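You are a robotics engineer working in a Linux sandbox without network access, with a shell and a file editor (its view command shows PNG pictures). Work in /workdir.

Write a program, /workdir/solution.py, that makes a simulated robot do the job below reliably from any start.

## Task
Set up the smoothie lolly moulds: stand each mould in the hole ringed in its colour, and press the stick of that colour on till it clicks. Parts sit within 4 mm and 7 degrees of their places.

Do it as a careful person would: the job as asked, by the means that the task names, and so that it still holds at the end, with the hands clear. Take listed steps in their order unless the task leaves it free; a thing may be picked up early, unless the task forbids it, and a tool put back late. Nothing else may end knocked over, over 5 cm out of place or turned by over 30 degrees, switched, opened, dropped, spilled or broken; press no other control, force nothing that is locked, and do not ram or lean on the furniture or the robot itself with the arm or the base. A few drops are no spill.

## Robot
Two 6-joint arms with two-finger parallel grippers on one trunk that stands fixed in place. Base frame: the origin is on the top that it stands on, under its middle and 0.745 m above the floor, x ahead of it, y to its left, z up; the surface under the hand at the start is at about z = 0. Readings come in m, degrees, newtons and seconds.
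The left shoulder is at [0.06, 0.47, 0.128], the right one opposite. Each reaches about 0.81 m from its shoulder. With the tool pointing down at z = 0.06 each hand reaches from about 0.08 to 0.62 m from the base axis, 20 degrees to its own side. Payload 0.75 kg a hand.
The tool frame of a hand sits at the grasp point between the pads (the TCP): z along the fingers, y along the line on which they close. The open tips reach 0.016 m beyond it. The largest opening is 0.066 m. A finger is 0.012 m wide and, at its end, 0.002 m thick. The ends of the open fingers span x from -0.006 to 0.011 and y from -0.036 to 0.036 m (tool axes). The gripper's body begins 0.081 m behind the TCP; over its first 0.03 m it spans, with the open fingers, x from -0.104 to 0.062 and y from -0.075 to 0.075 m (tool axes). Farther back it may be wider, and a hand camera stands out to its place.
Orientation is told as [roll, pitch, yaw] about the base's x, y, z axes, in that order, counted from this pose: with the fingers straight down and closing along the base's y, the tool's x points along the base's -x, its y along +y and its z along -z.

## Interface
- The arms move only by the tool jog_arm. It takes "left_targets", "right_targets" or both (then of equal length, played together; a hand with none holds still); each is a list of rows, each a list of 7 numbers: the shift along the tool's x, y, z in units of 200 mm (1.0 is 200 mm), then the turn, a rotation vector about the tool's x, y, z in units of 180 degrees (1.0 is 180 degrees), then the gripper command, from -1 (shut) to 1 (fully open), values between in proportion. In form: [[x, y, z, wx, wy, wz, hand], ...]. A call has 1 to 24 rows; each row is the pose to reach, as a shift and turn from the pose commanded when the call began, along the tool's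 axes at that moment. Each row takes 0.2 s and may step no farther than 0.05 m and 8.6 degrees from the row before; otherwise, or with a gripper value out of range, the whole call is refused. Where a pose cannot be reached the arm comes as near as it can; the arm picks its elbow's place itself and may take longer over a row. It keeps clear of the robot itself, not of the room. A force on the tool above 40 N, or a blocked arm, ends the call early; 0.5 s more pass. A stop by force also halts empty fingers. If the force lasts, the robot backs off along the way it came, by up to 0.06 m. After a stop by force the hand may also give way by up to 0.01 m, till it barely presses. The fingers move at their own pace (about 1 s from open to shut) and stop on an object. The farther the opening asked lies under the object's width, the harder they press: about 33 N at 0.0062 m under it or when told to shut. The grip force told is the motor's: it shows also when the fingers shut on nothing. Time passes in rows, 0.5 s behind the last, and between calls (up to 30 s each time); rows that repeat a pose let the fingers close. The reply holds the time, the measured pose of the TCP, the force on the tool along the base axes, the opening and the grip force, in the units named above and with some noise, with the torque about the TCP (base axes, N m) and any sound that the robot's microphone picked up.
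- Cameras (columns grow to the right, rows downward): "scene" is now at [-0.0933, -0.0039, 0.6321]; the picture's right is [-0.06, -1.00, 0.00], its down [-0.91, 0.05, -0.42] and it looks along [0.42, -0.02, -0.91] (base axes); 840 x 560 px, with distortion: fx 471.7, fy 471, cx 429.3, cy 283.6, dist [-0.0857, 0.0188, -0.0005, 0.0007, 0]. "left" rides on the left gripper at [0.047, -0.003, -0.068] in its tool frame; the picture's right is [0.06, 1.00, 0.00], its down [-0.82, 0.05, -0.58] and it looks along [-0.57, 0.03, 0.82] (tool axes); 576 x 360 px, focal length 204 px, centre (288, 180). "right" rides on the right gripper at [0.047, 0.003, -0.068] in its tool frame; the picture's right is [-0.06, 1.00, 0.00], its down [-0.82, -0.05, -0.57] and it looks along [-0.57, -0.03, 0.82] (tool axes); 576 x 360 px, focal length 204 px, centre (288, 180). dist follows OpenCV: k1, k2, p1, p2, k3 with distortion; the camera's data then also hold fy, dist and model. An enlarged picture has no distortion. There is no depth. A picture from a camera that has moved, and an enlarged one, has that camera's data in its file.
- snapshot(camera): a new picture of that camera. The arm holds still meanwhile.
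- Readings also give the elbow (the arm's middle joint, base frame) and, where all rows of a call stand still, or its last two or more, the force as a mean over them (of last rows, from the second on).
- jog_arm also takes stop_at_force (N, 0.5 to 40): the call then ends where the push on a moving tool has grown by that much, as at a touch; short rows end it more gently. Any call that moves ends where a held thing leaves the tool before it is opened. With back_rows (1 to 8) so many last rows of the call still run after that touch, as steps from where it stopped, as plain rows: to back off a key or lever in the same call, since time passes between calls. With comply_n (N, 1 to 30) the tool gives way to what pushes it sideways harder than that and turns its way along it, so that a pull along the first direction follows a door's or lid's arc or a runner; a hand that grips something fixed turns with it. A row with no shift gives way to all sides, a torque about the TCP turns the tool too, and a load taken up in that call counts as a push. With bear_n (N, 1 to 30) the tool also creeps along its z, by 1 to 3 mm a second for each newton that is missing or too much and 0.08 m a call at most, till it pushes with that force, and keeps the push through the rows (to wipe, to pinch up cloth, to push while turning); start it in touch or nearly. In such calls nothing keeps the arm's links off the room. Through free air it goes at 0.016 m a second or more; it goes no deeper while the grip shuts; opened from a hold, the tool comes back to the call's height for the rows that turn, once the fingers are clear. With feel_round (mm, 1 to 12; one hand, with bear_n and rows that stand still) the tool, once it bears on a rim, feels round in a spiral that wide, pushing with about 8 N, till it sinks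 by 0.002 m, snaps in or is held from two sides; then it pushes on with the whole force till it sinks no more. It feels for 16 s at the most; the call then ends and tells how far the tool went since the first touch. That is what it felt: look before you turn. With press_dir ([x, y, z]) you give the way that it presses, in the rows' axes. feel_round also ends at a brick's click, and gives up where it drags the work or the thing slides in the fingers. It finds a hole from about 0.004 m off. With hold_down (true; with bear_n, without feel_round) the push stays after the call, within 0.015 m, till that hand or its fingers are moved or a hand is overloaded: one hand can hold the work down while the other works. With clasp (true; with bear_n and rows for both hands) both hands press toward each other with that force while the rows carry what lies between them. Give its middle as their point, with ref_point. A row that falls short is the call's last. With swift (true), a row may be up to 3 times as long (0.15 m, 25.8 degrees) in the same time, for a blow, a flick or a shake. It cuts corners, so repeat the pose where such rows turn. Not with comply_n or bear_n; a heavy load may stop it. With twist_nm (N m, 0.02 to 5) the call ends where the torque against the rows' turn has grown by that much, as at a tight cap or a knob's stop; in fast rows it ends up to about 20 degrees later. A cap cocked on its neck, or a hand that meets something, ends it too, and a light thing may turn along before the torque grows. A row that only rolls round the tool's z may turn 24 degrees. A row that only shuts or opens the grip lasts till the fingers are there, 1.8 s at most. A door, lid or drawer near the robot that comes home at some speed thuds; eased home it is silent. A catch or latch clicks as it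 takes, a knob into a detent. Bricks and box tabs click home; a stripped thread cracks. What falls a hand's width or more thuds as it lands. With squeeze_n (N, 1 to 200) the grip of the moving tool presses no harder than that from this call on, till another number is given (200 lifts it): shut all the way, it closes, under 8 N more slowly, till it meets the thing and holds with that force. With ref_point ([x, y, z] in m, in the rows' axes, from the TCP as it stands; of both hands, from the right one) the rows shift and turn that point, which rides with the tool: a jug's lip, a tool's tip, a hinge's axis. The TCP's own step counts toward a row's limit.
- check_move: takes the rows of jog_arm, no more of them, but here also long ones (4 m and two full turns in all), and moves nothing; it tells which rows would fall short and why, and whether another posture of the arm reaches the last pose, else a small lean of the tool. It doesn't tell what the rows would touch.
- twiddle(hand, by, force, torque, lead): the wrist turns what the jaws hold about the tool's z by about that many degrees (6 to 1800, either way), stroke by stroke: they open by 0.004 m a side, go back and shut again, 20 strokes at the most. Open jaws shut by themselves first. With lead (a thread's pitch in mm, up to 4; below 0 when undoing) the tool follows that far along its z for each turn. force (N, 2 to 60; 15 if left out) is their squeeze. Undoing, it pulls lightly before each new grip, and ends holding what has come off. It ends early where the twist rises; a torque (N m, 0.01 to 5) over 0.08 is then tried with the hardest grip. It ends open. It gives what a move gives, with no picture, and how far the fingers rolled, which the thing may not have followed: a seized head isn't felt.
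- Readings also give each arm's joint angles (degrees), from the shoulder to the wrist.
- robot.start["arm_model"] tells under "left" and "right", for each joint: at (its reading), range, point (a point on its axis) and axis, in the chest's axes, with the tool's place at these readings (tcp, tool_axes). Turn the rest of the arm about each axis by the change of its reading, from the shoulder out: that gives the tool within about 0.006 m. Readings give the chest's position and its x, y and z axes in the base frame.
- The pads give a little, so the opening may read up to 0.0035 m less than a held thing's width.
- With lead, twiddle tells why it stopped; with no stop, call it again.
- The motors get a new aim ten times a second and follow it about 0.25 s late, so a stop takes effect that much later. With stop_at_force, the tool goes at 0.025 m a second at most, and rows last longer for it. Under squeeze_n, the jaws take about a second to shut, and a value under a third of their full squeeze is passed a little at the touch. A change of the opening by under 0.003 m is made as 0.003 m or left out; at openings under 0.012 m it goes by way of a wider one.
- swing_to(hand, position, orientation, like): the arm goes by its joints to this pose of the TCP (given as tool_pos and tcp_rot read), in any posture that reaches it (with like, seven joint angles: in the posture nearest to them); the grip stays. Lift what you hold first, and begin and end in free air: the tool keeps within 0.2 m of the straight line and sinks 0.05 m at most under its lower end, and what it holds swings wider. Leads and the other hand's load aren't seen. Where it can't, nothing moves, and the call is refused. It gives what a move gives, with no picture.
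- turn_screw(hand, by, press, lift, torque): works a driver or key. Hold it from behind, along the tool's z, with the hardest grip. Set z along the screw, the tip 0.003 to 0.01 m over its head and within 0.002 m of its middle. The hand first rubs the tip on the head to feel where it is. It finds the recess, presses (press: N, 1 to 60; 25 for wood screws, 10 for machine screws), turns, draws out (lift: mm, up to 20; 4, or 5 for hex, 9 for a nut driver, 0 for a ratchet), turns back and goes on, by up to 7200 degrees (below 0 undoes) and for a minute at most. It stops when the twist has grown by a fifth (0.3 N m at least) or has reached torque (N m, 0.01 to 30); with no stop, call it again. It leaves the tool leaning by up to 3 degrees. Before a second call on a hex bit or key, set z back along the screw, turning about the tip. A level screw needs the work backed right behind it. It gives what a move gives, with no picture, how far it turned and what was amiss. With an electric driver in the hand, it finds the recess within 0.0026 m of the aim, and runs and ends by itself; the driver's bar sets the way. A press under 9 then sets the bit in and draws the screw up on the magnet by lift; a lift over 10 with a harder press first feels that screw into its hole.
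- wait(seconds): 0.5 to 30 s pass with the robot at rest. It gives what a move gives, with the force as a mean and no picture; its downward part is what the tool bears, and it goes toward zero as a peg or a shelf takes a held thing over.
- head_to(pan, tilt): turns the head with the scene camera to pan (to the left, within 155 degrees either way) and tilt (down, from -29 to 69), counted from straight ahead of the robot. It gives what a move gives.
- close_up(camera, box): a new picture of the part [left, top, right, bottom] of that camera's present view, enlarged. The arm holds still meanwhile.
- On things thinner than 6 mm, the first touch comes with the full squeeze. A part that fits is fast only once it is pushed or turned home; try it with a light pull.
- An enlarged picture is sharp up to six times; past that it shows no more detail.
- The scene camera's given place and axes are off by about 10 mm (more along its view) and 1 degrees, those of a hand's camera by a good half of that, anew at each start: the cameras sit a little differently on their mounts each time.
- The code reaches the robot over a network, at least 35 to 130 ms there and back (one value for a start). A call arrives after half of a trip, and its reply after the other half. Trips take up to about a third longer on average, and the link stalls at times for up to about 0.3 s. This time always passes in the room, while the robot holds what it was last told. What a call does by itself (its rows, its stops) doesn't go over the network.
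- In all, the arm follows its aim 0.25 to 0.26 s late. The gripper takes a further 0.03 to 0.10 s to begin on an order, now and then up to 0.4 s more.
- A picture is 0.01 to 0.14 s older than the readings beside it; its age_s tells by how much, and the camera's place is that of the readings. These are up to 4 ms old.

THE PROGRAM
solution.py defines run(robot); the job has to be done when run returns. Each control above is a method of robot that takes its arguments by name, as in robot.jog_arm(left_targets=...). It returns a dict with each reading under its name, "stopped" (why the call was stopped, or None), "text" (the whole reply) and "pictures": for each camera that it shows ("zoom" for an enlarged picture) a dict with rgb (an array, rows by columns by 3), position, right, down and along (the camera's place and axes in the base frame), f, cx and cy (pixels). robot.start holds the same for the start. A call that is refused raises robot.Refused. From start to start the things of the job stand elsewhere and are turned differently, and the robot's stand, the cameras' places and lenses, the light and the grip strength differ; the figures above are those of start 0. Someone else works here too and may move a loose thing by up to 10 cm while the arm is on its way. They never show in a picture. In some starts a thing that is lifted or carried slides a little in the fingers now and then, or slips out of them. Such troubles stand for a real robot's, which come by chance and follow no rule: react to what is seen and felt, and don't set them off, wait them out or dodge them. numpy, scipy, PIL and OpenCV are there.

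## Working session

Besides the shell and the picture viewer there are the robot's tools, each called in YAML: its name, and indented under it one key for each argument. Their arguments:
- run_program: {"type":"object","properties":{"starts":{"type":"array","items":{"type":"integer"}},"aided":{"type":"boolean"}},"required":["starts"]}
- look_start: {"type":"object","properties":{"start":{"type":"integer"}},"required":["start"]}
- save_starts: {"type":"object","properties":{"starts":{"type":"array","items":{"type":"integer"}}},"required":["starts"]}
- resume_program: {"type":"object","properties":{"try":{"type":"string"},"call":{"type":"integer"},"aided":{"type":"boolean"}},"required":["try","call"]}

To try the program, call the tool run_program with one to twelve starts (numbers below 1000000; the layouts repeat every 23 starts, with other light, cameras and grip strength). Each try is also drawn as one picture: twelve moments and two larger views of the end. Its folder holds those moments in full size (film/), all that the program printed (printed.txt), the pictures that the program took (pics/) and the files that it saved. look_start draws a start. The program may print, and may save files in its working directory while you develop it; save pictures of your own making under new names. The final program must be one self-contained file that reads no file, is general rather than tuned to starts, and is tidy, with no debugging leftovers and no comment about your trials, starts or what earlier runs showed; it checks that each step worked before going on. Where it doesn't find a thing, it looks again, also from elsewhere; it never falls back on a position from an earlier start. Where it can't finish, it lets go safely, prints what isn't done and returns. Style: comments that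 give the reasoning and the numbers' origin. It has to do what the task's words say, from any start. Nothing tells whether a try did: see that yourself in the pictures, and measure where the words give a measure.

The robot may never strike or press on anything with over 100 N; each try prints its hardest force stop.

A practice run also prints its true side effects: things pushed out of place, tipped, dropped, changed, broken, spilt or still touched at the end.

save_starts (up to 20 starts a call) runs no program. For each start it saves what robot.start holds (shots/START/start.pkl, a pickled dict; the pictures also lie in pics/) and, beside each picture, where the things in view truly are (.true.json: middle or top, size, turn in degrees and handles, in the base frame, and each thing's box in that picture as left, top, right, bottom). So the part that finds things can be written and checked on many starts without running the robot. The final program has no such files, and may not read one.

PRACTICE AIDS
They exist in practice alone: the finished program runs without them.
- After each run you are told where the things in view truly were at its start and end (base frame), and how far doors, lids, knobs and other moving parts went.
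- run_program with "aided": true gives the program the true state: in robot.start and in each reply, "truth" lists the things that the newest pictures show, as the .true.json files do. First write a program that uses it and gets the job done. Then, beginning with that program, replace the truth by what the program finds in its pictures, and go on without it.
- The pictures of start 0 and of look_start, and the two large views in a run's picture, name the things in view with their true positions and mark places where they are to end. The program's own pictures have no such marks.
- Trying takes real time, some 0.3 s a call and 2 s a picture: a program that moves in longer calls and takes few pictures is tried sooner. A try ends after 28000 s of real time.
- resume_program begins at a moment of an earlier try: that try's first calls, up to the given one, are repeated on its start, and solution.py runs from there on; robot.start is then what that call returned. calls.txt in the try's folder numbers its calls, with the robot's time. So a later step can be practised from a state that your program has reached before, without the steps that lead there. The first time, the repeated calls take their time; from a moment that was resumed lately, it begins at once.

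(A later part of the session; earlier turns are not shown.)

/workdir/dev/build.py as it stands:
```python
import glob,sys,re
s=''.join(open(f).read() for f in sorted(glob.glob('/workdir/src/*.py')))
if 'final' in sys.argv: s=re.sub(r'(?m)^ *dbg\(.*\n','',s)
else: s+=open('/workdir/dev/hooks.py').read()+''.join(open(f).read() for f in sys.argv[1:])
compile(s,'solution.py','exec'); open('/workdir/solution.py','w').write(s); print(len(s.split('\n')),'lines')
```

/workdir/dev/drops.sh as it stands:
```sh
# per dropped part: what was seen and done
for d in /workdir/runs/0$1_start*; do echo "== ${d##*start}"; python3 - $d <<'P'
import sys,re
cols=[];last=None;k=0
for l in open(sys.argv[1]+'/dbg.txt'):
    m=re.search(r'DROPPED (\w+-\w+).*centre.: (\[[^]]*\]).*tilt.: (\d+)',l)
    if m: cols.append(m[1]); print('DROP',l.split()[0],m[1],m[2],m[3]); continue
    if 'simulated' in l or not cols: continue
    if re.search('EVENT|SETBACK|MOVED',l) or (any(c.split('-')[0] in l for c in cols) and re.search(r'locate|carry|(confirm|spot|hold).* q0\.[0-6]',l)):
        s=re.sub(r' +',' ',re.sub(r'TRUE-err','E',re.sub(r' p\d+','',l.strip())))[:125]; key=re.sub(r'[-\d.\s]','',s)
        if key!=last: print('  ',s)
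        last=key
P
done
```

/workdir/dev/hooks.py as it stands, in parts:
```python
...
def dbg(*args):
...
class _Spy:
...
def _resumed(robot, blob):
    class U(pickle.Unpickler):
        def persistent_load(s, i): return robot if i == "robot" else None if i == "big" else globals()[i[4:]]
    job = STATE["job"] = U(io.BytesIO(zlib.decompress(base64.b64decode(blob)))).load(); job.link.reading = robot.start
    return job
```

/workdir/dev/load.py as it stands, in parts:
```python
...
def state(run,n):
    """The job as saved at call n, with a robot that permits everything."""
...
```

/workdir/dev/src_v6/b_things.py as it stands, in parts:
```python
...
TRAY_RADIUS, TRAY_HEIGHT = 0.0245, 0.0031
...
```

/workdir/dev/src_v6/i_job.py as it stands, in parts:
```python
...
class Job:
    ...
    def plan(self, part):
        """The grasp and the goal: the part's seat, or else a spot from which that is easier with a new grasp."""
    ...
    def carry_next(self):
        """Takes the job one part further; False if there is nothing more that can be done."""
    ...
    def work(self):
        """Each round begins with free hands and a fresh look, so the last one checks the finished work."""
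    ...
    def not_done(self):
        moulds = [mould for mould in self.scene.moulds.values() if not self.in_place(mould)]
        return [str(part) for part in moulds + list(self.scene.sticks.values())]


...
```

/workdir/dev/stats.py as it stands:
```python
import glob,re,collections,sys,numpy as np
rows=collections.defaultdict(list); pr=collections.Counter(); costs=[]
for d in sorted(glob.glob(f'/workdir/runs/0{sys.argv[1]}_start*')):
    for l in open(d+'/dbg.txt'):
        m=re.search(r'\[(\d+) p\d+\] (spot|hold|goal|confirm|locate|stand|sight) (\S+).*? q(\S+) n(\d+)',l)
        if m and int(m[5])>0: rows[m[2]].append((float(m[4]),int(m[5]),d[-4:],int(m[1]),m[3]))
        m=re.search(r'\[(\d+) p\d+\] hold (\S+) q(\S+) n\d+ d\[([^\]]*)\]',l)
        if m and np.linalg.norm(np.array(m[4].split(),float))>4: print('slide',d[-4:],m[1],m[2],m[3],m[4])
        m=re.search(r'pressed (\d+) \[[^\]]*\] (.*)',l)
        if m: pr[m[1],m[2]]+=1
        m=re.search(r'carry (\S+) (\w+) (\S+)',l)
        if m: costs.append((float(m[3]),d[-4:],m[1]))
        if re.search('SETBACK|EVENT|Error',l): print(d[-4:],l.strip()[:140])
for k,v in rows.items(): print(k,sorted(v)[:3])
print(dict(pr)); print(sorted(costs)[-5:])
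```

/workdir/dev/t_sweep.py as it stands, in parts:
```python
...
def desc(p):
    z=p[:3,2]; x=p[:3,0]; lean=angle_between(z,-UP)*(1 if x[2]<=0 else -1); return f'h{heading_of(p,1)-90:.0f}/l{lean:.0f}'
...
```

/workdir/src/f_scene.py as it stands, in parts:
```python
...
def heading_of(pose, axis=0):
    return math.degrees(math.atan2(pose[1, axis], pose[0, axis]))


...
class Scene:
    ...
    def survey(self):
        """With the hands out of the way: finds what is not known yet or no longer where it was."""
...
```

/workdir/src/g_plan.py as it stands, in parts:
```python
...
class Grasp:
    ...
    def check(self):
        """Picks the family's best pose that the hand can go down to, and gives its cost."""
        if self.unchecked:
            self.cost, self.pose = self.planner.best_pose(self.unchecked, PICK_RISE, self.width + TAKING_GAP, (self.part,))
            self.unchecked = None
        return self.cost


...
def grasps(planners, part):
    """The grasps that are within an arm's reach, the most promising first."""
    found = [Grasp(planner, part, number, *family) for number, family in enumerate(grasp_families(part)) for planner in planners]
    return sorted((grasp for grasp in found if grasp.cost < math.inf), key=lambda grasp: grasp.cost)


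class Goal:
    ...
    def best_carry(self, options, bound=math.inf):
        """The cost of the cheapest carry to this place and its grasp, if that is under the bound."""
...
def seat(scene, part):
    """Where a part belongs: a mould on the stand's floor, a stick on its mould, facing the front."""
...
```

run_program:
  starts: [2992,3002,3006,3008,3012,3010]
  aided: true

```text
start 2992: the program ran to its end; ended at 700 s after 509 calls; force stops 0; side effects: none; picture: runs/030_start2992/film.png
truly, at the start (base frame, m): red lolly mould middle [0.363, 0.202, 0.055], turned -7.0 degrees; orange lolly mould middle [0.091, 0.256, 0.043], turned -131.0 degrees; yellow lolly mould middle [0.246, 0.2, 0.055], turned -90.0 degrees; green lolly mould middle [0.347, 0.361, 0.043], turned -93.0 degrees; blue lolly mould middle [0.168, 0.2, 0.055], turned -90.0 degrees; purple lolly mould middle [0.273, 0.389, 0.018], turned 168.0 degrees; red lolly stick middle [0.246, -0.235, 0.076], turned -102.0 degrees; orange lolly stick middle [0.321, -0.235, 0.076], turned -79.0 degrees; yellow lolly stick middle [0.171, -0.155, 0.076], turned -86.0 degrees; green lolly stick middle [0.171, -0.235, 0.076], turned -93.0 degrees; blue lolly stick middle [0.246, -0.155, 0.076], turned -100.0 degrees; purple lolly stick middle [0.321, -0.155, 0.076], turned -77.0 degrees; lolly stand middle [0.226, 0.02, 0.037], turned -90.0 degrees; lolly leaflet middle [0.516, 0.019, 0.133], turned -86.0 degrees; grey drying board middle [0.246, 0.02, 0.039], turned -90.0 degrees
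truly, at the end (base frame, m): red lolly mould middle [0.192, 0.089, 0.061], turned -57.0 degrees; orange lolly mould middle [0.192, 0.02, 0.061], turned -69.0 degrees; yellow lolly mould middle [0.192, -0.047, 0.061], turned -180.0 degrees; green lolly mould middle [0.259, 0.089, 0.061], turned -134.0 degrees; blue lolly mould middle [0.26, 0.021, 0.061], turned -88.0 degrees; purple lolly mould middle [0.26, -0.047, 0.061], turned -89.0 degrees; red lolly stick middle [0.192, 0.089, 0.097], turned -90.0 degrees; orange lolly stick middle [0.192, 0.02, 0.097], turned -90.0 degrees; yellow lolly stick middle [0.192, -0.047, 0.097], turned -90.0 degrees; green lolly stick middle [0.259, 0.089, 0.097], turned -90.0 degrees; blue lolly stick middle [0.26, 0.021, 0.097], turned -90.0 degrees; purple lolly stick middle [0.26, -0.047, 0.097], turned -90.0 degrees; green towel middle [0.311, -0.518, 0.021], its own corners [[0.352, -0.606, 0.001], [0.276, -0.605, 0.004], [0.221, -0.576, 0.003], [0.349, -0.442, 0.002]], 21% lying open
simulated slip
All six moulds stand in their holes, with their sticks clicked on.

start 3002: the program ran to its end; ended at 605 s after 416 calls; force stops 0; side effects: none; picture: runs/030_start3002/film.png
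truly, at the start (base frame, m): red lolly mould middle [0.41, 0.001, 0.055], turned 145.0 degrees; orange lolly mould middle [0.146, 0.198, 0.043], turned -179.0 degrees; yellow lolly mould middle [0.391, -0.137, 0.055], turned -141.0 degrees; green lolly mould middle [0.418, 0.213, 0.055], turned -4.0 degrees; blue lolly mould middle [0.275, 0.129, 0.055], turned -115.0 degrees; purple lolly mould middle [0.33, 0.293, 0.018], turned -10.0 degrees; red lolly stick middle [0.296, -0.335, 0.076], turned -102.0 degrees; orange lolly stick middle [0.371, -0.335, 0.076], turned -79.0 degrees; yellow lolly stick middle [0.221, -0.255, 0.076], turned -86.0 degrees; green lolly stick middle [0.221, -0.335, 0.076], turned -93.0 degrees; blue lolly stick middle [0.296, -0.255, 0.076], turned -100.0 degrees; purple lolly stick middle [0.371, -0.255, 0.076], turned -77.0 degrees; lolly stand middle [0.276, -0.08, 0.037], turned -90.0 degrees; grey drying board middle [0.296, -0.08, 0.039], turned -90.0 degrees; lolly leaflet middle [0.574, -0.061, 0.133], turned -88.0 degrees
truly, at the end (base frame, m): red lolly mould middle [0.241, -0.012, 0.061], turned 153.0 degrees; orange lolly mould middle [0.242, -0.079, 0.061], turned -177.0 degrees; yellow lolly mould middle [0.241, -0.148, 0.061], turned -147.0 degrees; green lolly mould middle [0.31, -0.012, 0.061], turned -26.0 degrees; blue lolly mould middle [0.31, -0.08, 0.061], turned -125.0 degrees; purple lolly mould middle [0.309, -0.148, 0.061], turned -162.0 degrees; red lolly stick middle [0.241, -0.012, 0.097], turned -90.0 degrees; orange lolly stick middle [0.242, -0.079, 0.097], turned -90.0 degrees; yellow lolly stick middle [0.241, -0.148, 0.097], turned -91.0 degrees; green lolly stick middle [0.31, -0.012,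 0.097], turned 90.0 degrees; blue lolly stick middle [0.31, -0.08, 0.097], turned -90.0 degrees; purple lolly stick middle [0.309, -0.148, 0.097], turned -90.0 degrees; green towel middle [0.361, -0.618, 0.021], its own corners [[0.402, -0.706, 0.001], [0.326, -0.705, 0.004], [0.271, -0.676, 0.003], [0.399, -0.542, 0.002]], 21% lying open
simulated slip
All six moulds stand in their holes, with their sticks clicked on.

start 3006: the program ran to its end; ended at 777 s after 561 calls; force stops 0; side effects: none; picture: runs/030_start3006/film.png
truly, at the start (base frame, m): red lolly mould middle [0.355, 0.085, 0.055], turned 87.0 degrees; orange lolly mould middle [0.181, 0.391, 0.018], turned -8.0 degrees; yellow lolly mould middle [0.355, 0.004, 0.055], turned -36.0 degrees; green lolly mould middle [0.317, 0.255, 0.055], turned -173.0 degrees; blue lolly mould middle [0.062, 0.194, 0.018], turned 91.0 degrees; purple lolly mould middle [0.39, 0.344, 0.043], turned 92.0 degrees; red lolly stick middle [0.246, -0.235, 0.076], turned -102.0 degrees; orange lolly stick middle [0.321, -0.235, 0.076], turned -79.0 degrees; yellow lolly stick middle [0.171, -0.155, 0.076], turned -86.0 degrees; green lolly stick middle [0.171, -0.235, 0.076], turned -93.0 degrees; blue lolly stick middle [0.246, -0.155, 0.076], turned -100.0 degrees; purple lolly stick middle [0.321, -0.155, 0.076], turned -77.0 degrees; green towel middle [0.311, -0.518, 0.021], its own corners [[0.351, -0.607, 0.001], [0.276, -0.605, 0.004], [0.221, -0.576, 0.003], [0.349, -0.442, 0.002]], 21% lying open; lolly leaflet middle [0.511, 0.0, 0.133], turned -89.0 degrees; lolly stand middle [0.226, 0.02, 0.037], turned -90.0 degrees; grey drying board middle [0.246, 0.02, 0.039], turned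 -90.0 degrees
truly, at the end (base frame, m): red lolly mould middle [0.192, 0.088, 0.061], turned 58.0 degrees; orange lolly mould middle [0.191, 0.021, 0.061], turned 48.0 degrees; yellow lolly mould middle [0.192, -0.047, 0.061], turned 38.0 degrees; green lolly mould middle [0.261, 0.089, 0.061], turned 167.0 degrees; blue lolly mould middle [0.259, 0.019, 0.061], turned 136.0 degrees; purple lolly mould middle [0.26, -0.048, 0.061], turned 27.0 degrees; red lolly stick middle [0.192, 0.088, 0.097], turned -90.0 degrees; orange lolly stick middle [0.191, 0.021, 0.097], turned -90.0 degrees; yellow lolly stick middle [0.192, -0.047, 0.097], turned -90.0 degrees; green lolly stick middle [0.261, 0.089, 0.097], turned -91.0 degrees; blue lolly stick middle [0.259, 0.019, 0.097], turned -90.0 degrees; purple lolly stick middle [0.26, -0.048, 0.097], turned -90.0 degrees; green towel middle [0.311, -0.518, 0.021], its own corners [[0.351, -0.607, 0.001], [0.276, -0.605, 0.004], [0.221, -0.576, 0.003], [0.349, -0.442, 0.002]], 21% lying open
the orange mould cannot be set down there as it sits in the fingers
there is no place to put the orange mould down
simulated slip
All six moulds stand in their holes, with their sticks clicked on.

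start 3008: the program ran to its end; ended at 789 s after 551 calls; force stops 0; side effects: none; picture: runs/030_start3008/film.png
truly, at the start (base frame, m): red lolly mould middle [0.344, 0.145, 0.055], turned 112.0 degrees; orange lolly mould middle [0.224, 0.431, 0.018], turned 6.0 degrees; yellow lolly mould middle [0.301, 0.232, 0.055], turned -146.0 degrees; green lolly mould middle [0.302, 0.369, 0.055], turned 141.0 degrees; blue lolly mould middle [0.173, 0.277, 0.055], turned 66.0 degrees; purple lolly mould middle [0.441, 0.333, 0.018], turned 64.0 degrees; red lolly stick middle [0.246, -0.185, 0.076], turned -102.0 degrees; orange lolly stick middle [0.321, -0.185, 0.076], turned -79.0 degrees; yellow lolly stick middle [0.171, -0.105, 0.076], turned -86.0 degrees; green lolly stick middle [0.171, -0.185, 0.076], turned -93.0 degrees; blue lolly stick middle [0.246, -0.105, 0.076], turned -100.0 degrees; purple lolly stick middle [0.321, -0.105, 0.076], turned -77.0 degrees; lolly leaflet middle [0.517, 0.098, 0.133], turned -94.0 degrees; lolly stand middle [0.226, 0.07, 0.037], turned -90.0 degrees; grey drying board middle [0.246, 0.07, 0.039], turned -90.0 degrees
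truly, at the end (base frame, m): red lolly mould middle [0.192, 0.138, 0.061], turned 126.0 degrees; orange lolly mould middle [0.193, 0.071, 0.061], turned 135.0 degrees; yellow lolly mould middle [0.192, 0.003, 0.061], turned 107.0 degrees; green lolly mould middle [0.261, 0.138, 0.061], turned 100.0 degrees; blue lolly mould middle [0.261, 0.071, 0.061], turned 65.0 degrees; purple lolly mould middle [0.26, 0.003, 0.061], turned -136.0 degrees; red lolly stick middle [0.192, 0.138, 0.097], turned -90.0 degrees; orange lolly stick middle [0.193, 0.071, 0.097], turned -90.0 degrees; yellow lolly stick middle [0.192, 0.003, 0.097], turned -90.0 degrees; green lolly stick middle [0.261, 0.138, 0.097], turned -90.0 degrees; blue lolly stick middle [0.261, 0.071, 0.097], turned -90.0 degrees; purple lolly stick middle [0.26, 0.003, 0.097], turned -90.0 degrees; green towel middle [0.311, -0.468, 0.021], its own corners [[0.352, -0.556, 0.001], [0.276, -0.555, 0.004], [0.221, -0.526, 0.003], [0.349, -0.392, 0.002]], 21% lying open
simulated slip
All six moulds stand in their holes, with their sticks clicked on.

start 3012: the program ran to its end; ended at 699 s after 462 calls; force stops 0; side effects: none; picture: runs/030_start3012/film.png
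truly, at the start (base frame, m): red lolly mould middle [0.299, 0.149, 0.055], turned 127.0 degrees; orange lolly mould middle [0.184, 0.204, 0.055], turned 115.0 degrees; yellow lolly mould middle [0.339, 0.065, 0.055], turned 36.0 degrees; green lolly mould middle [0.344, 0.35, 0.018], turned 15.0 degrees; blue lolly mould middle [0.048, 0.17, 0.018], turned -100.0 degrees; purple lolly mould middle [0.295, 0.304, 0.043], turned -150.0 degrees; red lolly stick middle [0.246, -0.285, 0.076], turned -102.0 degrees; orange lolly stick middle [0.321, -0.285, 0.076], turned -79.0 degrees; yellow lolly stick middle [0.171, -0.205, 0.076], turned -86.0 degrees; green lolly stick middle [0.171, -0.285, 0.076], turned -93.0 degrees; blue lolly stick middle [0.246, -0.205, 0.076], turned -100.0 degrees; purple lolly stick middle [0.321, -0.205, 0.076], turned -77.0 degrees; lolly leaflet middle [0.499, 0.01, 0.133], turned -88.0 degrees; lolly stand middle [0.226, -0.03, 0.037], turned -90.0 degrees; grey drying board middle [0.246, -0.03, 0.039], turned -90.0 degrees; green towel middle [0.311, -0.568, 0.021], its own corners [[0.352, -0.656, 0.001], [0.276, -0.655, 0.004], [0.221, -0.626, 0.003], [0.349, -0.492, 0.002]], 21% lying open
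truly, at the end (base frame, m): red lolly mould middle [0.192, 0.038, 0.061], turned 36.0 degrees; orange lolly mould middle [0.192, -0.029, 0.061], turned 25.0 degrees; yellow lolly mould middle [0.191, -0.097, 0.061], turned 45.0 degrees; green lolly mould middle [0.259, 0.038, 0.061], turned 120.0 degrees; blue lolly mould middle [0.26, -0.029, 0.061], turned -136.0 degrees; purple lolly mould middle [0.26, -0.097, 0.061], turned 144.0 degrees; red lolly stick middle [0.192, 0.038, 0.097], turned -90.0 degrees; orange lolly stick middle [0.192, -0.029, 0.097], turned -90.0 degrees; yellow lolly stick middle [0.191, -0.097, 0.097], turned -90.0 degrees; green lolly stick middle [0.32, -0.474, 0.023], turned -161.0 degrees; blue lolly stick middle [0.26, -0.029, 0.097], turned -90.0 degrees; purple lolly stick middle [0.26, -0.097, 0.097], turned -90.0 degrees; green towel middle [0.31, -0.568, 0.018], its own corners [[0.352, -0.656, 0.001], [0.276, -0.656, 0.005], [0.216, -0.626, 0.003], [0.349, -0.494, 0.001]], 21% lying open
simulated slip
Not done: green stick

start 3010: the program ran to its end; ended at 624 s after 448 calls; force stops 0; side effects: none; picture: runs/030_start3010/film.png
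truly, at the start (base frame, m): red lolly mould middle [0.341, 0.078, 0.055], turned -169.0 degrees; orange lolly mould middle [0.105, 0.352, 0.043], turned 88.0 degrees; yellow lolly mould middle [0.348, -0.02, 0.055], turned 136.0 degrees; green lolly mould middle [0.382, 0.353, 0.043], turned -57.0 degrees; blue lolly mould middle [0.19, 0.191, 0.055], turned -123.0 degrees; purple lolly mould middle [0.36, 0.25, 0.055], turned -118.0 degrees; red lolly stick middle [0.246, -0.235, 0.076], turned -102.0 degrees; orange lolly stick middle [0.321, -0.235, 0.076], turned -79.0 degrees; yellow lolly stick middle [0.171, -0.155, 0.076], turned -86.0 degrees; green lolly stick middle [0.171, -0.235, 0.076], turned -93.0 degrees; blue lolly stick middle [0.246, -0.155, 0.076], turned -100.0 degrees; purple lolly stick middle [0.321, -0.155, 0.076], turned -77.0 degrees; green towel middle [0.311, -0.518, 0.021], its own corners [[0.351, -0.607, 0.001], [0.276, -0.605, 0.004], [0.221, -0.576, 0.003], [0.349, -0.442, 0.002]], 21% lying open; lolly stand middle [0.226, 0.02, 0.037], turned -90.0 degrees; grey drying board middle [0.246, 0.02, 0.039], turned -90.0 degrees; lolly leaflet middle [0.504, -0.059, 0.133], turned -91.0 degrees
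truly, at the end (base frame, m): red lolly mould middle [0.192, 0.088, 0.061], turned 115.0 degrees; orange lolly mould middle [0.192, 0.02, 0.061], turned 179.0 degrees; yellow lolly mould middle [0.192, -0.047, 0.061], turned -155.0 degrees; green lolly mould middle [0.261, 0.089, 0.061], turned -100.0 degrees; blue lolly mould middle [0.26, 0.021, 0.061], turned -122.0 degrees; purple lolly mould middle [0.26, -0.048, 0.061], turned -173.0 degrees; red lolly stick middle [0.192, 0.088, 0.097], turned -91.0 degrees; orange lolly stick middle [0.192, 0.02, 0.097], turned -90.0 degrees; yellow lolly stick middle [0.192, -0.047, 0.097], turned -90.0 degrees; green lolly stick middle [0.261, 0.089, 0.097], turned -90.0 degrees; blue lolly stick middle [0.26, 0.021, 0.097], turned -90.0 degrees; purple lolly stick middle [0.26, -0.048, 0.097], turned -90.0 degrees; green towel middle [0.311, -0.518, 0.021], its own corners [[0.351, -0.607, 0.001], [0.276, -0.605, 0.004], [0.221, -0.576, 0.003], [0.349, -0.442, 0.002]], 21% lying open
simulated slip
All six moulds stand in their holes, with their sticks clicked on.
```

```bash
cd /workdir; python3 dev/stats.py 30; bash dev/drops.sh 30; for s in 3006; do echo == $s; grep -n -B9 -A7 "SETBACK the .* cannot be set" runs/030_start$s/dbg.txt | cut -c1-170; done
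```

```text
2992 [297 p80] SETBACK simulated slip
slide 2992 332 green-stick 0.70 -0.1  0.6 -4.1
3002 [237 p73] SETBACK simulated slip
slide 3006 231 orange-mould 0.92   0.7  -6.  -32. 
3006 [231 p73] SETBACK the orange mould cannot be set down there as it sits in the fingers
3006 [234 p74] SETBACK there is no place to put the orange mould down
3006 [358 p103] SETBACK simulated slip
3008 [357 p83] SETBACK simulated slip
3010 [258 p73] SETBACK simulated slip
3012 [261 p78] SETBACK simulated slip
slide 3012 331 purple-stick 0.78 -0.2 -0.  -4.4
locate [(0.77, 178, '3006', 20, 'blue-mould'), (0.79, 186, '2992', 20, 'purple-mould'), (0.8, 277, '3012', 283, 'green-stick')]
sight [(0.87, 79, '3008', 41, 'right'), (0.87, 123, '3002', 29, 'left'), (0.88, 87, '3012', 25, 'left')]
spot [(0.62, 46, '3008', 378, 'green-stick'), (0.66, 53, '3006', 347, 'green-stick'), (0.71, 53, '3002', 312, 'purple-stick')]
hold [(0.58, 80, '3010', 399, 'orange-stick'), (0.6, 54, '3008', 420, 'blue-stick'), (0.61, 68, '3008', 396, 'green-stick')]
goal [(0.64, 14, '3012', 334, 'purple-mould'), (0.7, 67, '3006', 335, 'stand'), (0.75, 66, '3006', 332, 'stand')]
confirm [(0.65, 102, '3002', 415, 'orange-lolly'), (0.8, 291, '3012', 458, 'green-stick'), (0.84, 147, '3008', 369, 'purple-stick')]
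{('6', 'set()'): 5, ('10', "{'snap'}"): 5, ('6', "{'snap'}"): 30}
[(5.899, '3010', 'orange-mould'), (5.917, '2992', 'red-stick'), (8.948, '3008', 'orange-mould'), (11.86, '3008', 'purple-mould'), (13.17, '3012', 'blue-mould')]
== 2992
DROP [297 green-stick [0.317, -0.383, 0.053] 1
   [315] locate green-stick q0.97 n203 tilt1.0 E[ 0.2 -0.8 -1.2] t1 0.03372 2
   [317] carry green-stick right 1.964 [ 314.6 -377.3 83.9] h-265/l24.0 [253.6 90.3 103.9] h1/l180.0
   [336] hold green-stick q0.69 n69 d[-0. 0.1 0.1] tilt0.5 E[-0.1 -0.4 0.2] t2 [12.8 0. 23.4] h-270/l20.9
== 3002
DROP [237 green-stick [0.306, -0.483, 0.053] 0
   [255] locate green-stick q0.93 n205 tilt0.2 E[ 1.1 -0.6 -1.4] t0 0.03066 1
   [258] carry green-stick right 0.9584 [ 327.6 -471.3 83.1] h-83/l12.0 [317.5 2. 104.7] h1/l-180.0
== 3006
DROP [358 green-stick [0.317, -0.382, 0.053] 2
   [377] locate green-stick q0.96 n209 tilt1.6 E[ 0.3 -0.3 -1. ] t2 0.03336 2
   [379] carry green-stick right 1.944 [ 315.7 -387. 84. ] h-267/l24.0 [266.1 81.6 104.4] h-1/l180.0
== 3008
DROP [357 green-stick [0.049, -0.17, 0.053] 0
   [375] locate green-stick q0.94 n176 tilt0.6 E[0.3 0.3 0.3] t0 0.02783 1
   [375] carry green-stick right 3.676 [ 37.7 -166.2 85.8] h-204/l36.0 [242.6 145.1 104.3] h1/l180.0
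   [378] spot green-stick q0.62 n46 d[ 0.9 -0.8 0.2] tilt1.0 E[ 1.2 -0.6 0.5] t0
   [390] hold green-stick q0.66 n96 d[-0.4 0.1 -0. ] tilt1.6 E[1.2 1.1 0.6] t1 [16.3 0.1 17.1] h-270/l-34.7
== 3010
DROP [258 green-stick [0.316, -0.382, 0.053] 0
   [277] locate green-stick q0.97 n197 tilt0.1 E[ 1.2 -0.8 -1. ] t0 0.03255 2
   [279] carry green-stick right 2.038 [ 316.4 -373.9 84. ] h-269/l24.0 [271.6 95. 104.1] h-1/l180.0
   [293] hold green-stick q0.68 n75 d[-0.1 0.1 -0.1] tilt1.1 E[1.4 1. 0. ] t0 [11.6 0.1 19.1] h-270/l-23.1
== 3012
DROP [261 green-stick [0.32, -0.474, 0.023] 70
   [283] locate green-stick q0.80 n277 tilt70.1 E[-2.1 2.5 3.2] t70 0.02805 2
== 3006
92-[189 p69] goal stand q1.00 n97 d[ 0.2 -0.4  0.1] tilt0.0
93-[193 p69] set down [ 0.1 -0.5 -0.2]
94-[196 p70] spot yellow-mould q0.93 n125 d[-0.7  0.3 -0.2] tilt0.4 TRUE-err[ 0.4 -1.  -0.2] t0
95-[222 p70] carry orange-mould left 4.547 [187.7 366.4  24.1] h-95/l-30.0 [325.3 382.2  21.6] h-135/l95.0
96-[225 p71] spot orange-mould q0.99 n121 d[-0.2  1.3  0.9] tilt86.1 TRUE-err[-0.8  0.8  1.4] t85
97-[227 p72] spot orange-mould q0.94 n158 d[-0.1  0.2  0.4] tilt85.6 TRUE-err[-0.7  1.   1.4] t85
98-[228 p72] at grasp [ 0.8  0.2 -0.4]
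99-[229 p72] gripped 0.0304 20.8
100-[231 p73] hold orange-mould q0.92 n146 d[  0.7  -6.  -32. ] tilt124.9 TRUE-err[-0.6  0.3  0.9] t124 [29.8  1.1 57.8] h-180/l-155.4
101:[231 p73] SETBACK the orange mould cannot be set down there as it sits in the fingers
102-[234 p74] hold orange-mould q0.93 n149 d[-0.  -0.  -0.1] tilt125.1 TRUE-err[-0.9  0.1  1.6] t124 [29.7  1.  57.8] h-180/l-155.7
103-[234 p74] SETBACK there is no place to put the orange mould down
104-[239 p74] MOVED orange lolly mould jog_arm [0.196, 0.278, 0.059] 124 26 -> [0.196, 0.272, 0.03] 85 -9
105-[243 p76] stand q1.00 n427 [ 0. -0. -0.]
106-[244 p77] confirm purple-mould q1.00 n230 d[-0.7 -0.1  0.2] tilt0.4 TRUE-err[-0.2  0.3  0. ] t0
107-[245 p78] confirm blue-mould q1.00 n228 d[-1.2 -0.4 -0.2] tilt0.2 TRUE-err[-0.4 -0.   0.4] t0
108-[246 p79] confirm green-mould q0.94 n215 d[-0.9 -0.2  0.1] tilt0.6 TRUE-err[-0.   0.1  0.5] t0
```

```bash
cd /workdir; ls runs/030_start3012/state*.pkl | tr '\n' ' '; cat > /tmp/t.py <<'EOF'
import sys; sys.path.insert(0,'/workdir/dev')
from t_sweep import *
n=sorted(int(re.findall(r'state(\d+)',f)[0]) for f in glob.glob('/workdir/runs/030_start3012/state*.pkl'))[-1]
j=state('30_3012',n); p=j.scene.sticks['green']; print(p.pose, heading_of(p.pose,2))
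G=[g for g in grasps(j.handlers,p) if g.check()<math.inf]
for g in G: print(g.planner.arm.side,g.name[1],g.width,round(g.cost,1),desc(g.pose),seat(j.scene,p).best_carry([g])[0])
t=time.time(); g,goal=j.plan(p); print(time.time()-t, g and (g.width,g.cost,desc(g.pose),goal.pose,goal.into))
EOF
python3 /tmp/t.py
```

```text
runs/030_start3012/state109.pkl runs/030_start3012/state135.pkl runs/030_start3012/state163.pkl runs/030_start3012/state190.pkl runs/030_start3012/state214.pkl runs/030_start3012/state236.pkl runs/030_start3012/state283.pkl runs/030_start3012/state314.pkl runs/030_start3012/state345.pkl runs/030_start3012/state381.pkl runs/030_start3012/state413.pkl runs/030_start3012/state444.pkl runs/030_start3012/state458.pkl runs/030_start3012/state55.pkl runs/030_start3012/state82.pkl [[ 0.8  0.5 -0.1  0.3]
 [-0.2  0.2 -0.9 -0.5]
 [-0.5  0.8  0.3  0. ]
 [ 0.   0.   0.   1. ]] -95.13849278595315
right 12 0.017 0.4 h85/l-15 inf
right 14 0.017 0.4 h85/l-30 inf
right 9 0.017 0.4 h-95/l-12 12.938805325814998
right 5 0.017 0.5 h-95/l-25 2.24891926179144
right 1 0.017 0.5 h-95/l-35 1.258852564336106
right 10 0.017 0.5 h85/l0 inf
right 11 0.017 0.6 h-95/l0 inf
right 3 0.017 0.6 h-95/l-45 1.0282531724657458
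right 8 0.017 0.9 h85/l12 inf
right 13 0.017 1.0 h-95/l15 inf
right 4 0.017 1.3 h85/l25 5.232256318195006
right 15 0.017 1.5 h-95/l30 inf
right 0 0.017 1.6 h85/l35 3.6034180686728225
right 2 0.017 1.9 h85/l45 3.019199705469607
right 6 0.017 2.1 h85/l55 3.5285566470730183
right 28 0.017 2.4 h85/l-15 inf
right 25 0.017 2.4 h-95/l-12 5.6341530072402985
right 30 0.017 2.4 h85/l-30 inf
right 21 0.017 2.4 h-95/l-25 3.596904280507958
right 17 0.017 2.5 h-95/l-35 3.2116649772570938
right 27 0.017 2.5 h-95/l0 inf
right 19 0.017 2.6 h-95/l-45 3.008031527709788
right 26 0.017 2.6 h85/l0 inf
right 24 0.017 2.9 h85/l12 8.789901320297743
right 29 0.017 2.9 h-95/l15 inf
right 20 0.017 3.3 h85/l25 5.89857653678087
right 31 0.017 3.4 h-95/l30 inf
right 16 0.017 3.6 h85/l35 4.802991797078143
right 18 0.017 3.9 h85/l45 5.003179559439878
right 37 0.0031 4.1 h-5/l-32 inf
right 22 0.017 4.1 h85/l55 5.723461598310249
right 33 0.0031 4.2 h-5/l-20 inf
right 41 0.0031 7.2 h-5/l-53 inf
right 35 0.0031 5.4 h-5/l32 inf
right 32 0.0031 5.6 h-185/l20 inf
right 36 0.0031 6.2 h-185/l32 inf
right 34 0.0031 6.4 h-185/l-32 inf
right 40 0.0031 8.4 h-185/l53 inf
0.23035907745361328 (0.017, np.float64(0.5861463067002478), 'h-95/l-45', array([[ 1. , -0. ,  0. ,  0.3],
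       [ 0. ,  1. , -0. ,  0. ],
       [-0. ,  0. ,  1. ,  0.1],
       [ 0. ,  0. ,  0. ,  1. ]]), <load.Mould object at 0x7f906074ad50>)
```

```bash
cd /workdir; grep -l _resumed dev/*.py dev/*.sh; sed -n 280,286p runs/030_start3012/calls.txt | cut -c1-150; python3 - <<'EOF'
import base64,zlib
b=base64.b64encode(zlib.compress(open('/workdir/runs/030_start3012/state283.pkl','rb').read())).decode()
open('/workdir/dev/x_res.py','w').write(f'''
_BLOB = {b!r}
_gf = grasp_families; _F = {{}}
def grasp_families(part):
    fams = _gf(part)
    if part.kind == "stick" and part.pose is _F.get("pose"):
        return [(w, f) for w, f in fams if w == TRAY_HEIGHT]
    return fams
def run(robot):
    STATE["out"] = open("dbg.txt", "w"); spy = _Spy(robot); job = _resumed(spy, _BLOB)
    try:
        job.scene.survey(); _F["pose"] = job.scene.sticks["green"].pose
        try:
            job.carry_next(); job.carry_next()
        except Setback as e: dbg("SETBACK", e); print(e)
        job.work(); print(job.not_done())
    except Exception: dbg(traceback.format_exc()); print(traceback.format_exc()[-600:])
''')
EOF
python3 dev/build.py dev/x_res.py
```

```text
dev/hooks.py
280 454.4 s close_up
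281 463.3 s close_up
282 472.7 s close_up
283 475.5 s close_up
284 478.1 s check_move
285 478.3 s check_move
286 478.6 s check_move
2178 lines
```

resume_program:
  try: "030_start3012"
  call: 283
  aided: true

```text
start 3012: the program ran to its end; ended at 824 s after 272 calls; force stops 0; side effects: none; picture: runs/031_start3012/film.png
truly, at the start (base frame, m): red lolly mould middle [0.299, 0.149, 0.055], turned 127.0 degrees; orange lolly mould middle [0.184, 0.204, 0.055], turned 115.0 degrees; yellow lolly mould middle [0.339, 0.065, 0.055], turned 36.0 degrees; green lolly mould middle [0.344, 0.35, 0.018], turned 15.0 degrees; blue lolly mould middle [0.048, 0.17, 0.018], turned -100.0 degrees; purple lolly mould middle [0.295, 0.304, 0.043], turned -150.0 degrees; red lolly stick middle [0.246, -0.285, 0.076], turned -102.0 degrees; orange lolly stick middle [0.321, -0.285, 0.076], turned -79.0 degrees; yellow lolly stick middle [0.171, -0.205, 0.076], turned -86.0 degrees; green lolly stick middle [0.171, -0.285, 0.076], turned -93.0 degrees; blue lolly stick middle [0.246, -0.205, 0.076], turned -100.0 degrees; purple lolly stick middle [0.321, -0.205, 0.076], turned -77.0 degrees; lolly leaflet middle [0.499, 0.01, 0.133], turned -88.0 degrees; lolly stand middle [0.226, -0.03, 0.037], turned -90.0 degrees; grey drying board middle [0.246, -0.03, 0.039], turned -90.0 degrees; green towel middle [0.311, -0.568, 0.021], its own corners [[0.352, -0.656, 0.001], [0.276, -0.655, 0.004], [0.221, -0.626, 0.003], [0.349, -0.492, 0.002]], 21% lying open
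truly, at the end (base frame, m): red lolly mould middle [0.191, 0.038, 0.061], turned 34.0 degrees; orange lolly mould middle [0.192, -0.029, 0.061], turned 25.0 degrees; yellow lolly mould middle [0.192, -0.097, 0.061], turned 47.0 degrees; green lolly mould middle [0.26, 0.039, 0.061], turned 120.0 degrees; blue lolly mould middle [0.26, -0.029, 0.061], turned -137.0 degrees; purple lolly mould middle [0.261, -0.097, 0.061], turned 144.0 degrees; red lolly stick middle [0.191, 0.038, 0.097], turned -91.0 degrees; orange lolly stick middle [0.192, -0.029, 0.097], turned -90.0 degrees; yellow lolly stick middle [0.192, -0.097, 0.097], turned -91.0 degrees; green lolly stick middle [0.26, 0.039, 0.097], turned 90.0 degrees; blue lolly stick middle [0.26, -0.029, 0.097], turned -90.0 degrees; purple lolly stick middle [0.261, -0.097, 0.097], turned -90.0 degrees; green towel middle [0.31, -0.568, 0.019], its own corners [[0.352, -0.656, 0.001], [0.276, -0.656, 0.005], [0.216, -0.626, 0.003], [0.357, -0.489, 0.002]], 21% lying open
the green stick cannot be set down there as it sits in the fingers
[]
```

```bash
cd /workdir; grep -v "confirm.*q0.[89]\|confirm.*q1" runs/031_start3012/dbg.txt | grep -n "green\|SETB\|EVENT\|gripped" | cut -c1-170 | head -40
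```

```text
2:[11 p11] confirm green-stick q0.79 n290 d[ 0.2 -0.1 -0.1] tilt70.1
3:[20 p14] carry green-stick right 4.07 [ 348.  -467.9   57.1] h-5/l-31.5 [ 334.4 -431.5   24.5] h-74/l71.0
4:[22 p15] spot green-stick q0.91 n87 d[ 1.1 -2.7 -0.3] tilt69.9
5:[24 p16] spot green-stick q0.86 n98 d[ 0.1  0.5 -0.6] tilt70.1
7:[26 p16] gripped 0.0027 27.4
8:[28 p17] hold green-stick q0.92 n132 d[-0.  -0.9 -1.7] tilt70.5 [ 1.   1.2 33.4] h-266/l-90.8
9:[30 p18] hold green-stick q0.97 n138 d[ 0.1 -0.  -0. ] tilt108.1 TRUE-err[-1.6  0.4  0.7] t108 [ 1.   1.2 33.4] h-270/l-90.1
12:[36 p19] spot green-stick q0.94 n98 d[ 0.6  0.1 -0.2] tilt108.3 TRUE-err[-1.4 -0.8  0.8] t107
13:[37 p19] carry green-stick right 0.5386 [ 355.3 -452.3   22.9] h-46/l-35.0 [268.4  40.9 104. ] h0/l180.0
14:[39 p20] spot green-stick q0.93 n120 d[0.2 0.7 0.1] tilt108.4 TRUE-err[-1.2 -0.1  0.9] t107
15:[41 p21] spot green-stick q0.83 n146 d[-0.4 -0.2  0.3] tilt108.4 TRUE-err[-1.5 -0.3  1.2] t107
17:[44 p21] gripped 0.0109 27.3
18:[46 p22] hold green-stick q0.75 n123 d[ -4.6   2.8 -11.4] tilt103.9 TRUE-err[ -6.2   4.1 -12. ] t101 [22.5 -1.1 27.3] h-122/l68.4
19:[49 p23] hold green-stick q0.83 n144 d[-0.5 -8.6  0. ] tilt11.5 TRUE-err[ 0.8  3.7 -2.7] t3 [25.7 -0.5 19.3] h-119/l79.5
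20:[49 p23] goal green-mould q0.00 n0 d[0. 0. 0.] tilt0.1 TRUE-err[ 0.5 -0.6  0. ] t0
21:[49 p23] SETBACK the green stick cannot be set down there as it sits in the fingers
22:[52 p24] hold green-stick q0.80 n134 d[ 0.1 -1.1  2.6] tilt3.8 TRUE-err[ 0.9  4.5 -0.8] t2 [23.7 -0.6 17.3] h-101/l64.0
23:[57 p25] hold green-stick q0.74 n132 d[ 1.5 -3.2  0.6] tilt1.4 TRUE-err[-0.8  1.1  0.8] t1 [24.6 -0.3 13.9] h-91/l65.0
26:[65 p26] spot green-stick q0.92 n70 d[0.6 0.3 1. ] tilt1.4 TRUE-err[-1.1  1.   0.5] t0
28:[93 p40] carry green-stick right 1.839 [ 183.6 -281.   108.5] h-240/l24.0 [268.4  40.8 104. ] h0/l180.0
29:[96 p41] spot green-stick q0.80 n73 d[-0.3  0.1 -2.1] tilt0.6 TRUE-err[-0.4  0.3 -1.6] t0
30:[98 p42] spot green-stick q0.79 n86 d[-0.4  0.3  0.3] tilt0.8 TRUE-err[-0.7  0.6 -1.3] t0
32:[104 p42] gripped 0.0109 27.1
33:[106 p43] hold green-stick q0.81 n93 d[-0.2  0.5  1.4] tilt0.9 TRUE-err[-0.4 -0.1 -0. ] t0 [11.6  0.1 19.5] h-90/l24.1
34:[109 p44] hold green-stick q0.77 n89 d[ 0.   0.  -0.2] tilt1.4 TRUE-err[-0.3 -0.1 -0.6] t1 [11.6  0.  19.7] h-90/l24.1
35:[109 p44] goal green-mould q0.92 n102 d[ 0.3 -0.1 -0.9] tilt0.2 TRUE-err[ 0.9 -0.7 -0.9] t0
37:[113 p45] hold green-stick q0.71 n66 d[ 0.  0. -0.] tilt0.2 TRUE-err[ 0.3  0.8 -0.7] t1 [11.6  0.  19.7] h-90/l24.2
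38:[113 p45] goal green-mould q0.90 n77 d[ 0.2  0.4 -0.2] tilt0.1 TRUE-err[ 0.7 -0.2 -0.1] t0
41:[120 p46] spot green-lolly q0.87 n79 d[ 0.7  1.7 -0.5] tilt0.9 TRUE-err[ 0.1 -0.  -1.5] t0
46:[130 p48] gripped 0.0109 27
60:[160 p54] gripped 0.0109 26.6
74:[187 p60] gripped 0.0109 26.6
89:[217 p66] gripped 0.0109 27.4
103:[245 p72] gripped 0.0109 27
```

```bash
cd /workdir; cp -r src dev/src_v7; python3 dev/build.py final; awk 'length>120{print FILENAME":"FNR": "length}' src/*.py | wc -l; for f in src/*.py; do awk -v f=$f 'length>120 && !/dbg\(/{print f":"FNR": "$0}' $f; done; python3 - <<'EOF'
import ast,re,collections
s=open('/workdir/solution.py').read(); t=ast.parse(s)
words=collections.Counter(re.findall(r'[A-Za-z_]\w*',re.sub(r'#.*|"""[\s\S]*?"""','',s)))
names=set()
for n in ast.walk(t):
    if isinstance(n,(ast.FunctionDef,ast.ClassDef)): names.add(n.name)
    if isinstance(n,ast.Name) and isinstance(n.ctx,ast.Store): names.add(n.id)
    if isinstance(n,ast.Attribute) and isinstance(n.ctx,ast.Store): names.add(n.attr)
print('once:',[n for n in names if words[n]<2])
for f in ast.walk(t):
    if isinstance(f,ast.FunctionDef):
        st={n.id for n in ast.walk(f) if isinstance(n,ast.Name) and isinstance(n.ctx,ast.Store)}|{a.arg for a in f.args.args}
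        ld={n.id for n in ast.walk(f) if isinstance(n,ast.Name) and isinstance(n.ctx,ast.Load)}
        u=st-ld-{'_','self'}
        if u: print(f.name,u)
print('no doc:',[n.name for n in ast.walk(t) if isinstance(n,(ast.FunctionDef,ast.ClassDef)) and not ast.get_docstring(n) and n.end_lineno-n.lineno>5])
EOF
```

```text
2041 lines
35
src/b_things.py:116:         self.votes += [(view.sample(colour, view.project(bands)) * view.shows(bands)).mean(axis=1) for colour in COLOURS]
src/b_things.py:120:         rings = [silhouette(view, pose, [circle(RING_RADIUS, 0) + hole], colour, 4.0) for colour, hole in self.holes.items()]
src/d_vision.py:55:         self.told = squared(frame(np.array([picture["right"], picture["down"], picture["along"]]).T, picture["position"]))
src/d_vision.py:180:         drop = np.clip((np.roll(light, 4, axis=1) - np.roll(light, -4, axis=1)) / 0.25, 0, 1) * np.clip(outer / 0.1, 0, 1)
src/f_scene.py:18:     plan = np.stack(np.meshgrid(np.arange(0.0, 0.6, cell), np.arange(-0.45, 0.45, cell), STAND_TOP, indexing="ij"), -1)[:, :, 0]
src/f_scene.py:25:     rings = np.maximum(np.sqrt(rings.clip(0)), 0.15 * cv2.filter2D(view.sample("glare", pixels) * shown, -1, band / band.sum()))
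src/f_scene.py:27:     totals = np.array([sum(np.roll(rings, -step[:2], (0, 1)) for step in np.rint(HOLES @ yawed(yaw).T / cell).astype(int))
src/f_scene.py:143:             look = Outline(was, [edge for thing in group for edge in visible_edges(view, thing, thing.pose, self.screens(thing))])
src/f_scene.py:166:         searches = (("board", board_at, [frame(None, (x, y, 0)) for x in (-0.03, 0.03) for y in (-0.12, -0.06, 0, 0.06, 0.12)]),
src/f_scene.py:167:                     ("leaflet", leaflet_at, [frame(lean, (x, y, 0)) for x in (0.18, 0.22) for y in np.arange(-0.2, 0.21, 0.04)]))
src/f_scene.py:170:             slid = sorted((slide_onto(view, sheet, under @ offset, hiding, 0.028) for offset in offsets), key=lambda s: -s[1])
src/f_scene.py:217:             if (room(point[None], others, 0.1)[0] > size + 0.025 and (on_board or not self.over(self.board, point, size))
src/f_scene.py:277:                 pose, contrast = slide_onto(view, part, frame(rot, view.point_at(pixel, height) - rot @ part.middle), screens, 0.03)
src/f_scene.py:292:         places = sorted((entry for pixel in patches for entry in self.explain(whole, part, pixel)), key=lambda entry: -entry[0])
src/f_scene.py:327:                   if stick.pose is not None and tilt_of(stick.pose) < 20 and not self.over(self.stand, stick.pose[:3, 3])]
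src/g_plan.py:26:         spheres += [(x, side * y, 0.0163 - back, 0.002) for x in (xs[0], sum(xs) / 2, xs[1]) for y in ys for side in (-1, 1)]
src/g_plan.py:48:         hand = self.hands[opening] if load is None else np.vstack([self.hands[opening], np.c_[load, np.zeros(len(load))]])
src/g_plan.py:82:             nearer = self.arm.solve(shifted(pose, 0.006 * unit(self.arm.shoulder * [1, 1, 0] - pose[:3, 3]) - 0.003 * UP))
src/g_plan.py:83:             if nearer is None or not self.arm.permits([*np.linspace(self.arm.joints, postures[0], 19)[1:], *postures, nearer]):
src/g_plan.py:85:         return max(map(self.strain, postures)) + 3 * (max(0.008 - least, 0) / 0.008) ** 2 + LAST_RESORT * max(-least / 0.0015, 0)
src/g_plan.py:128:         for a, b in sorted(pairs, key=lambda p: sum(np.linalg.norm(d) for d in (p[0] - start, p[1] - p[0], goal - p[1]))):
src/g_plan.py:153:         return math.inf if joints is None else (joints[5] / 120) ** 2 + (joints[3] / 60) ** 2 + min(self.strain(joints), 5) / 2
src/g_plan.py:166:             if (spots > 0.15).all() and (spots < (0.85, 0.62)).all() and np.linalg.norm(arm.lens.pose[:3, 3] - stand.pose[:3, 3]) < 0.31:
src/g_plan.py:187:         self.unchecked = [(extra + planner.twist(pose) + 1.5 * part.failures[self.name], pose) for extra, pose in family]
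src/g_plan.py:193:             self.cost, self.pose = self.planner.best_pose(self.unchecked, PICK_RISE, self.width + TAKING_GAP, (self.part,))
src/g_plan.py:224:         families = [(width, [(cost + risk, pose(along, towards + flip, lean * sign, short_by(width), roll)) for roll, risk in rolls])
src/g_plan.py:229:             families += [(TRAY_HEIGHT, [(4, rim_pinch(part, roll, side))]) for roll in (0, 25, -25, 50, -50) for side in (1, -1)]
src/g_plan.py:233:         return [(width, [((lean / 25) ** 2, pose(best, heading, lean)) for heading in range(0, 360, 5)]) for lean in leans]
src/g_plan.py:241:     found = [Grasp(planner, part, number, *family) for number, family in enumerate(grasp_families(part)) for planner in planners]
src/g_plan.py:266:         return planner.best_pose([(planner.twist(pose), pose) for pose in poses], self.rise, width + LEAVING_GAP, (self.part,))
src/h_job.py:68:         for x, y, heading in ((0.25, 0.1, -60), (0.1, 0.15, -90), (0.38, 0.25, -20), (0.38, 0.55, 20), (0.15, 0.72, 70)):
src/h_job.py:130:                 if path and min(self.clearance(joints, arm.opening, self.scene.parts()) for joints in path[-3:]) > -0.002:
src/h_job.py:261:         for goal in [self.origin] + sorted(spare_goals(self.scene, part), key=lambda goal: goal.distance(arm.pose))[:150]:
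src/i_job.py:33:             yield from sorted(parts, key=lambda part: (COLOURS.index(part.colour) // 3, side * seat(scene, part).pose[1, 3]))
src/i_job.py:155:     print("Not done: " + ", ".join(left) if left else "All six moulds stand in their holes, with their sticks clicked on.")
once: ['__str__', 'run']
edges {'view'}
no doc: ['Job', 'run', 'edges', '__init__', '__init__', '__init__', '__init__', 'project', 'call', '__init__', 'around', '__init__', 'take', 'put', '__init__', 'clear_hands', 'misses', 'guesses', 'attempt', 'closer_looks']
```

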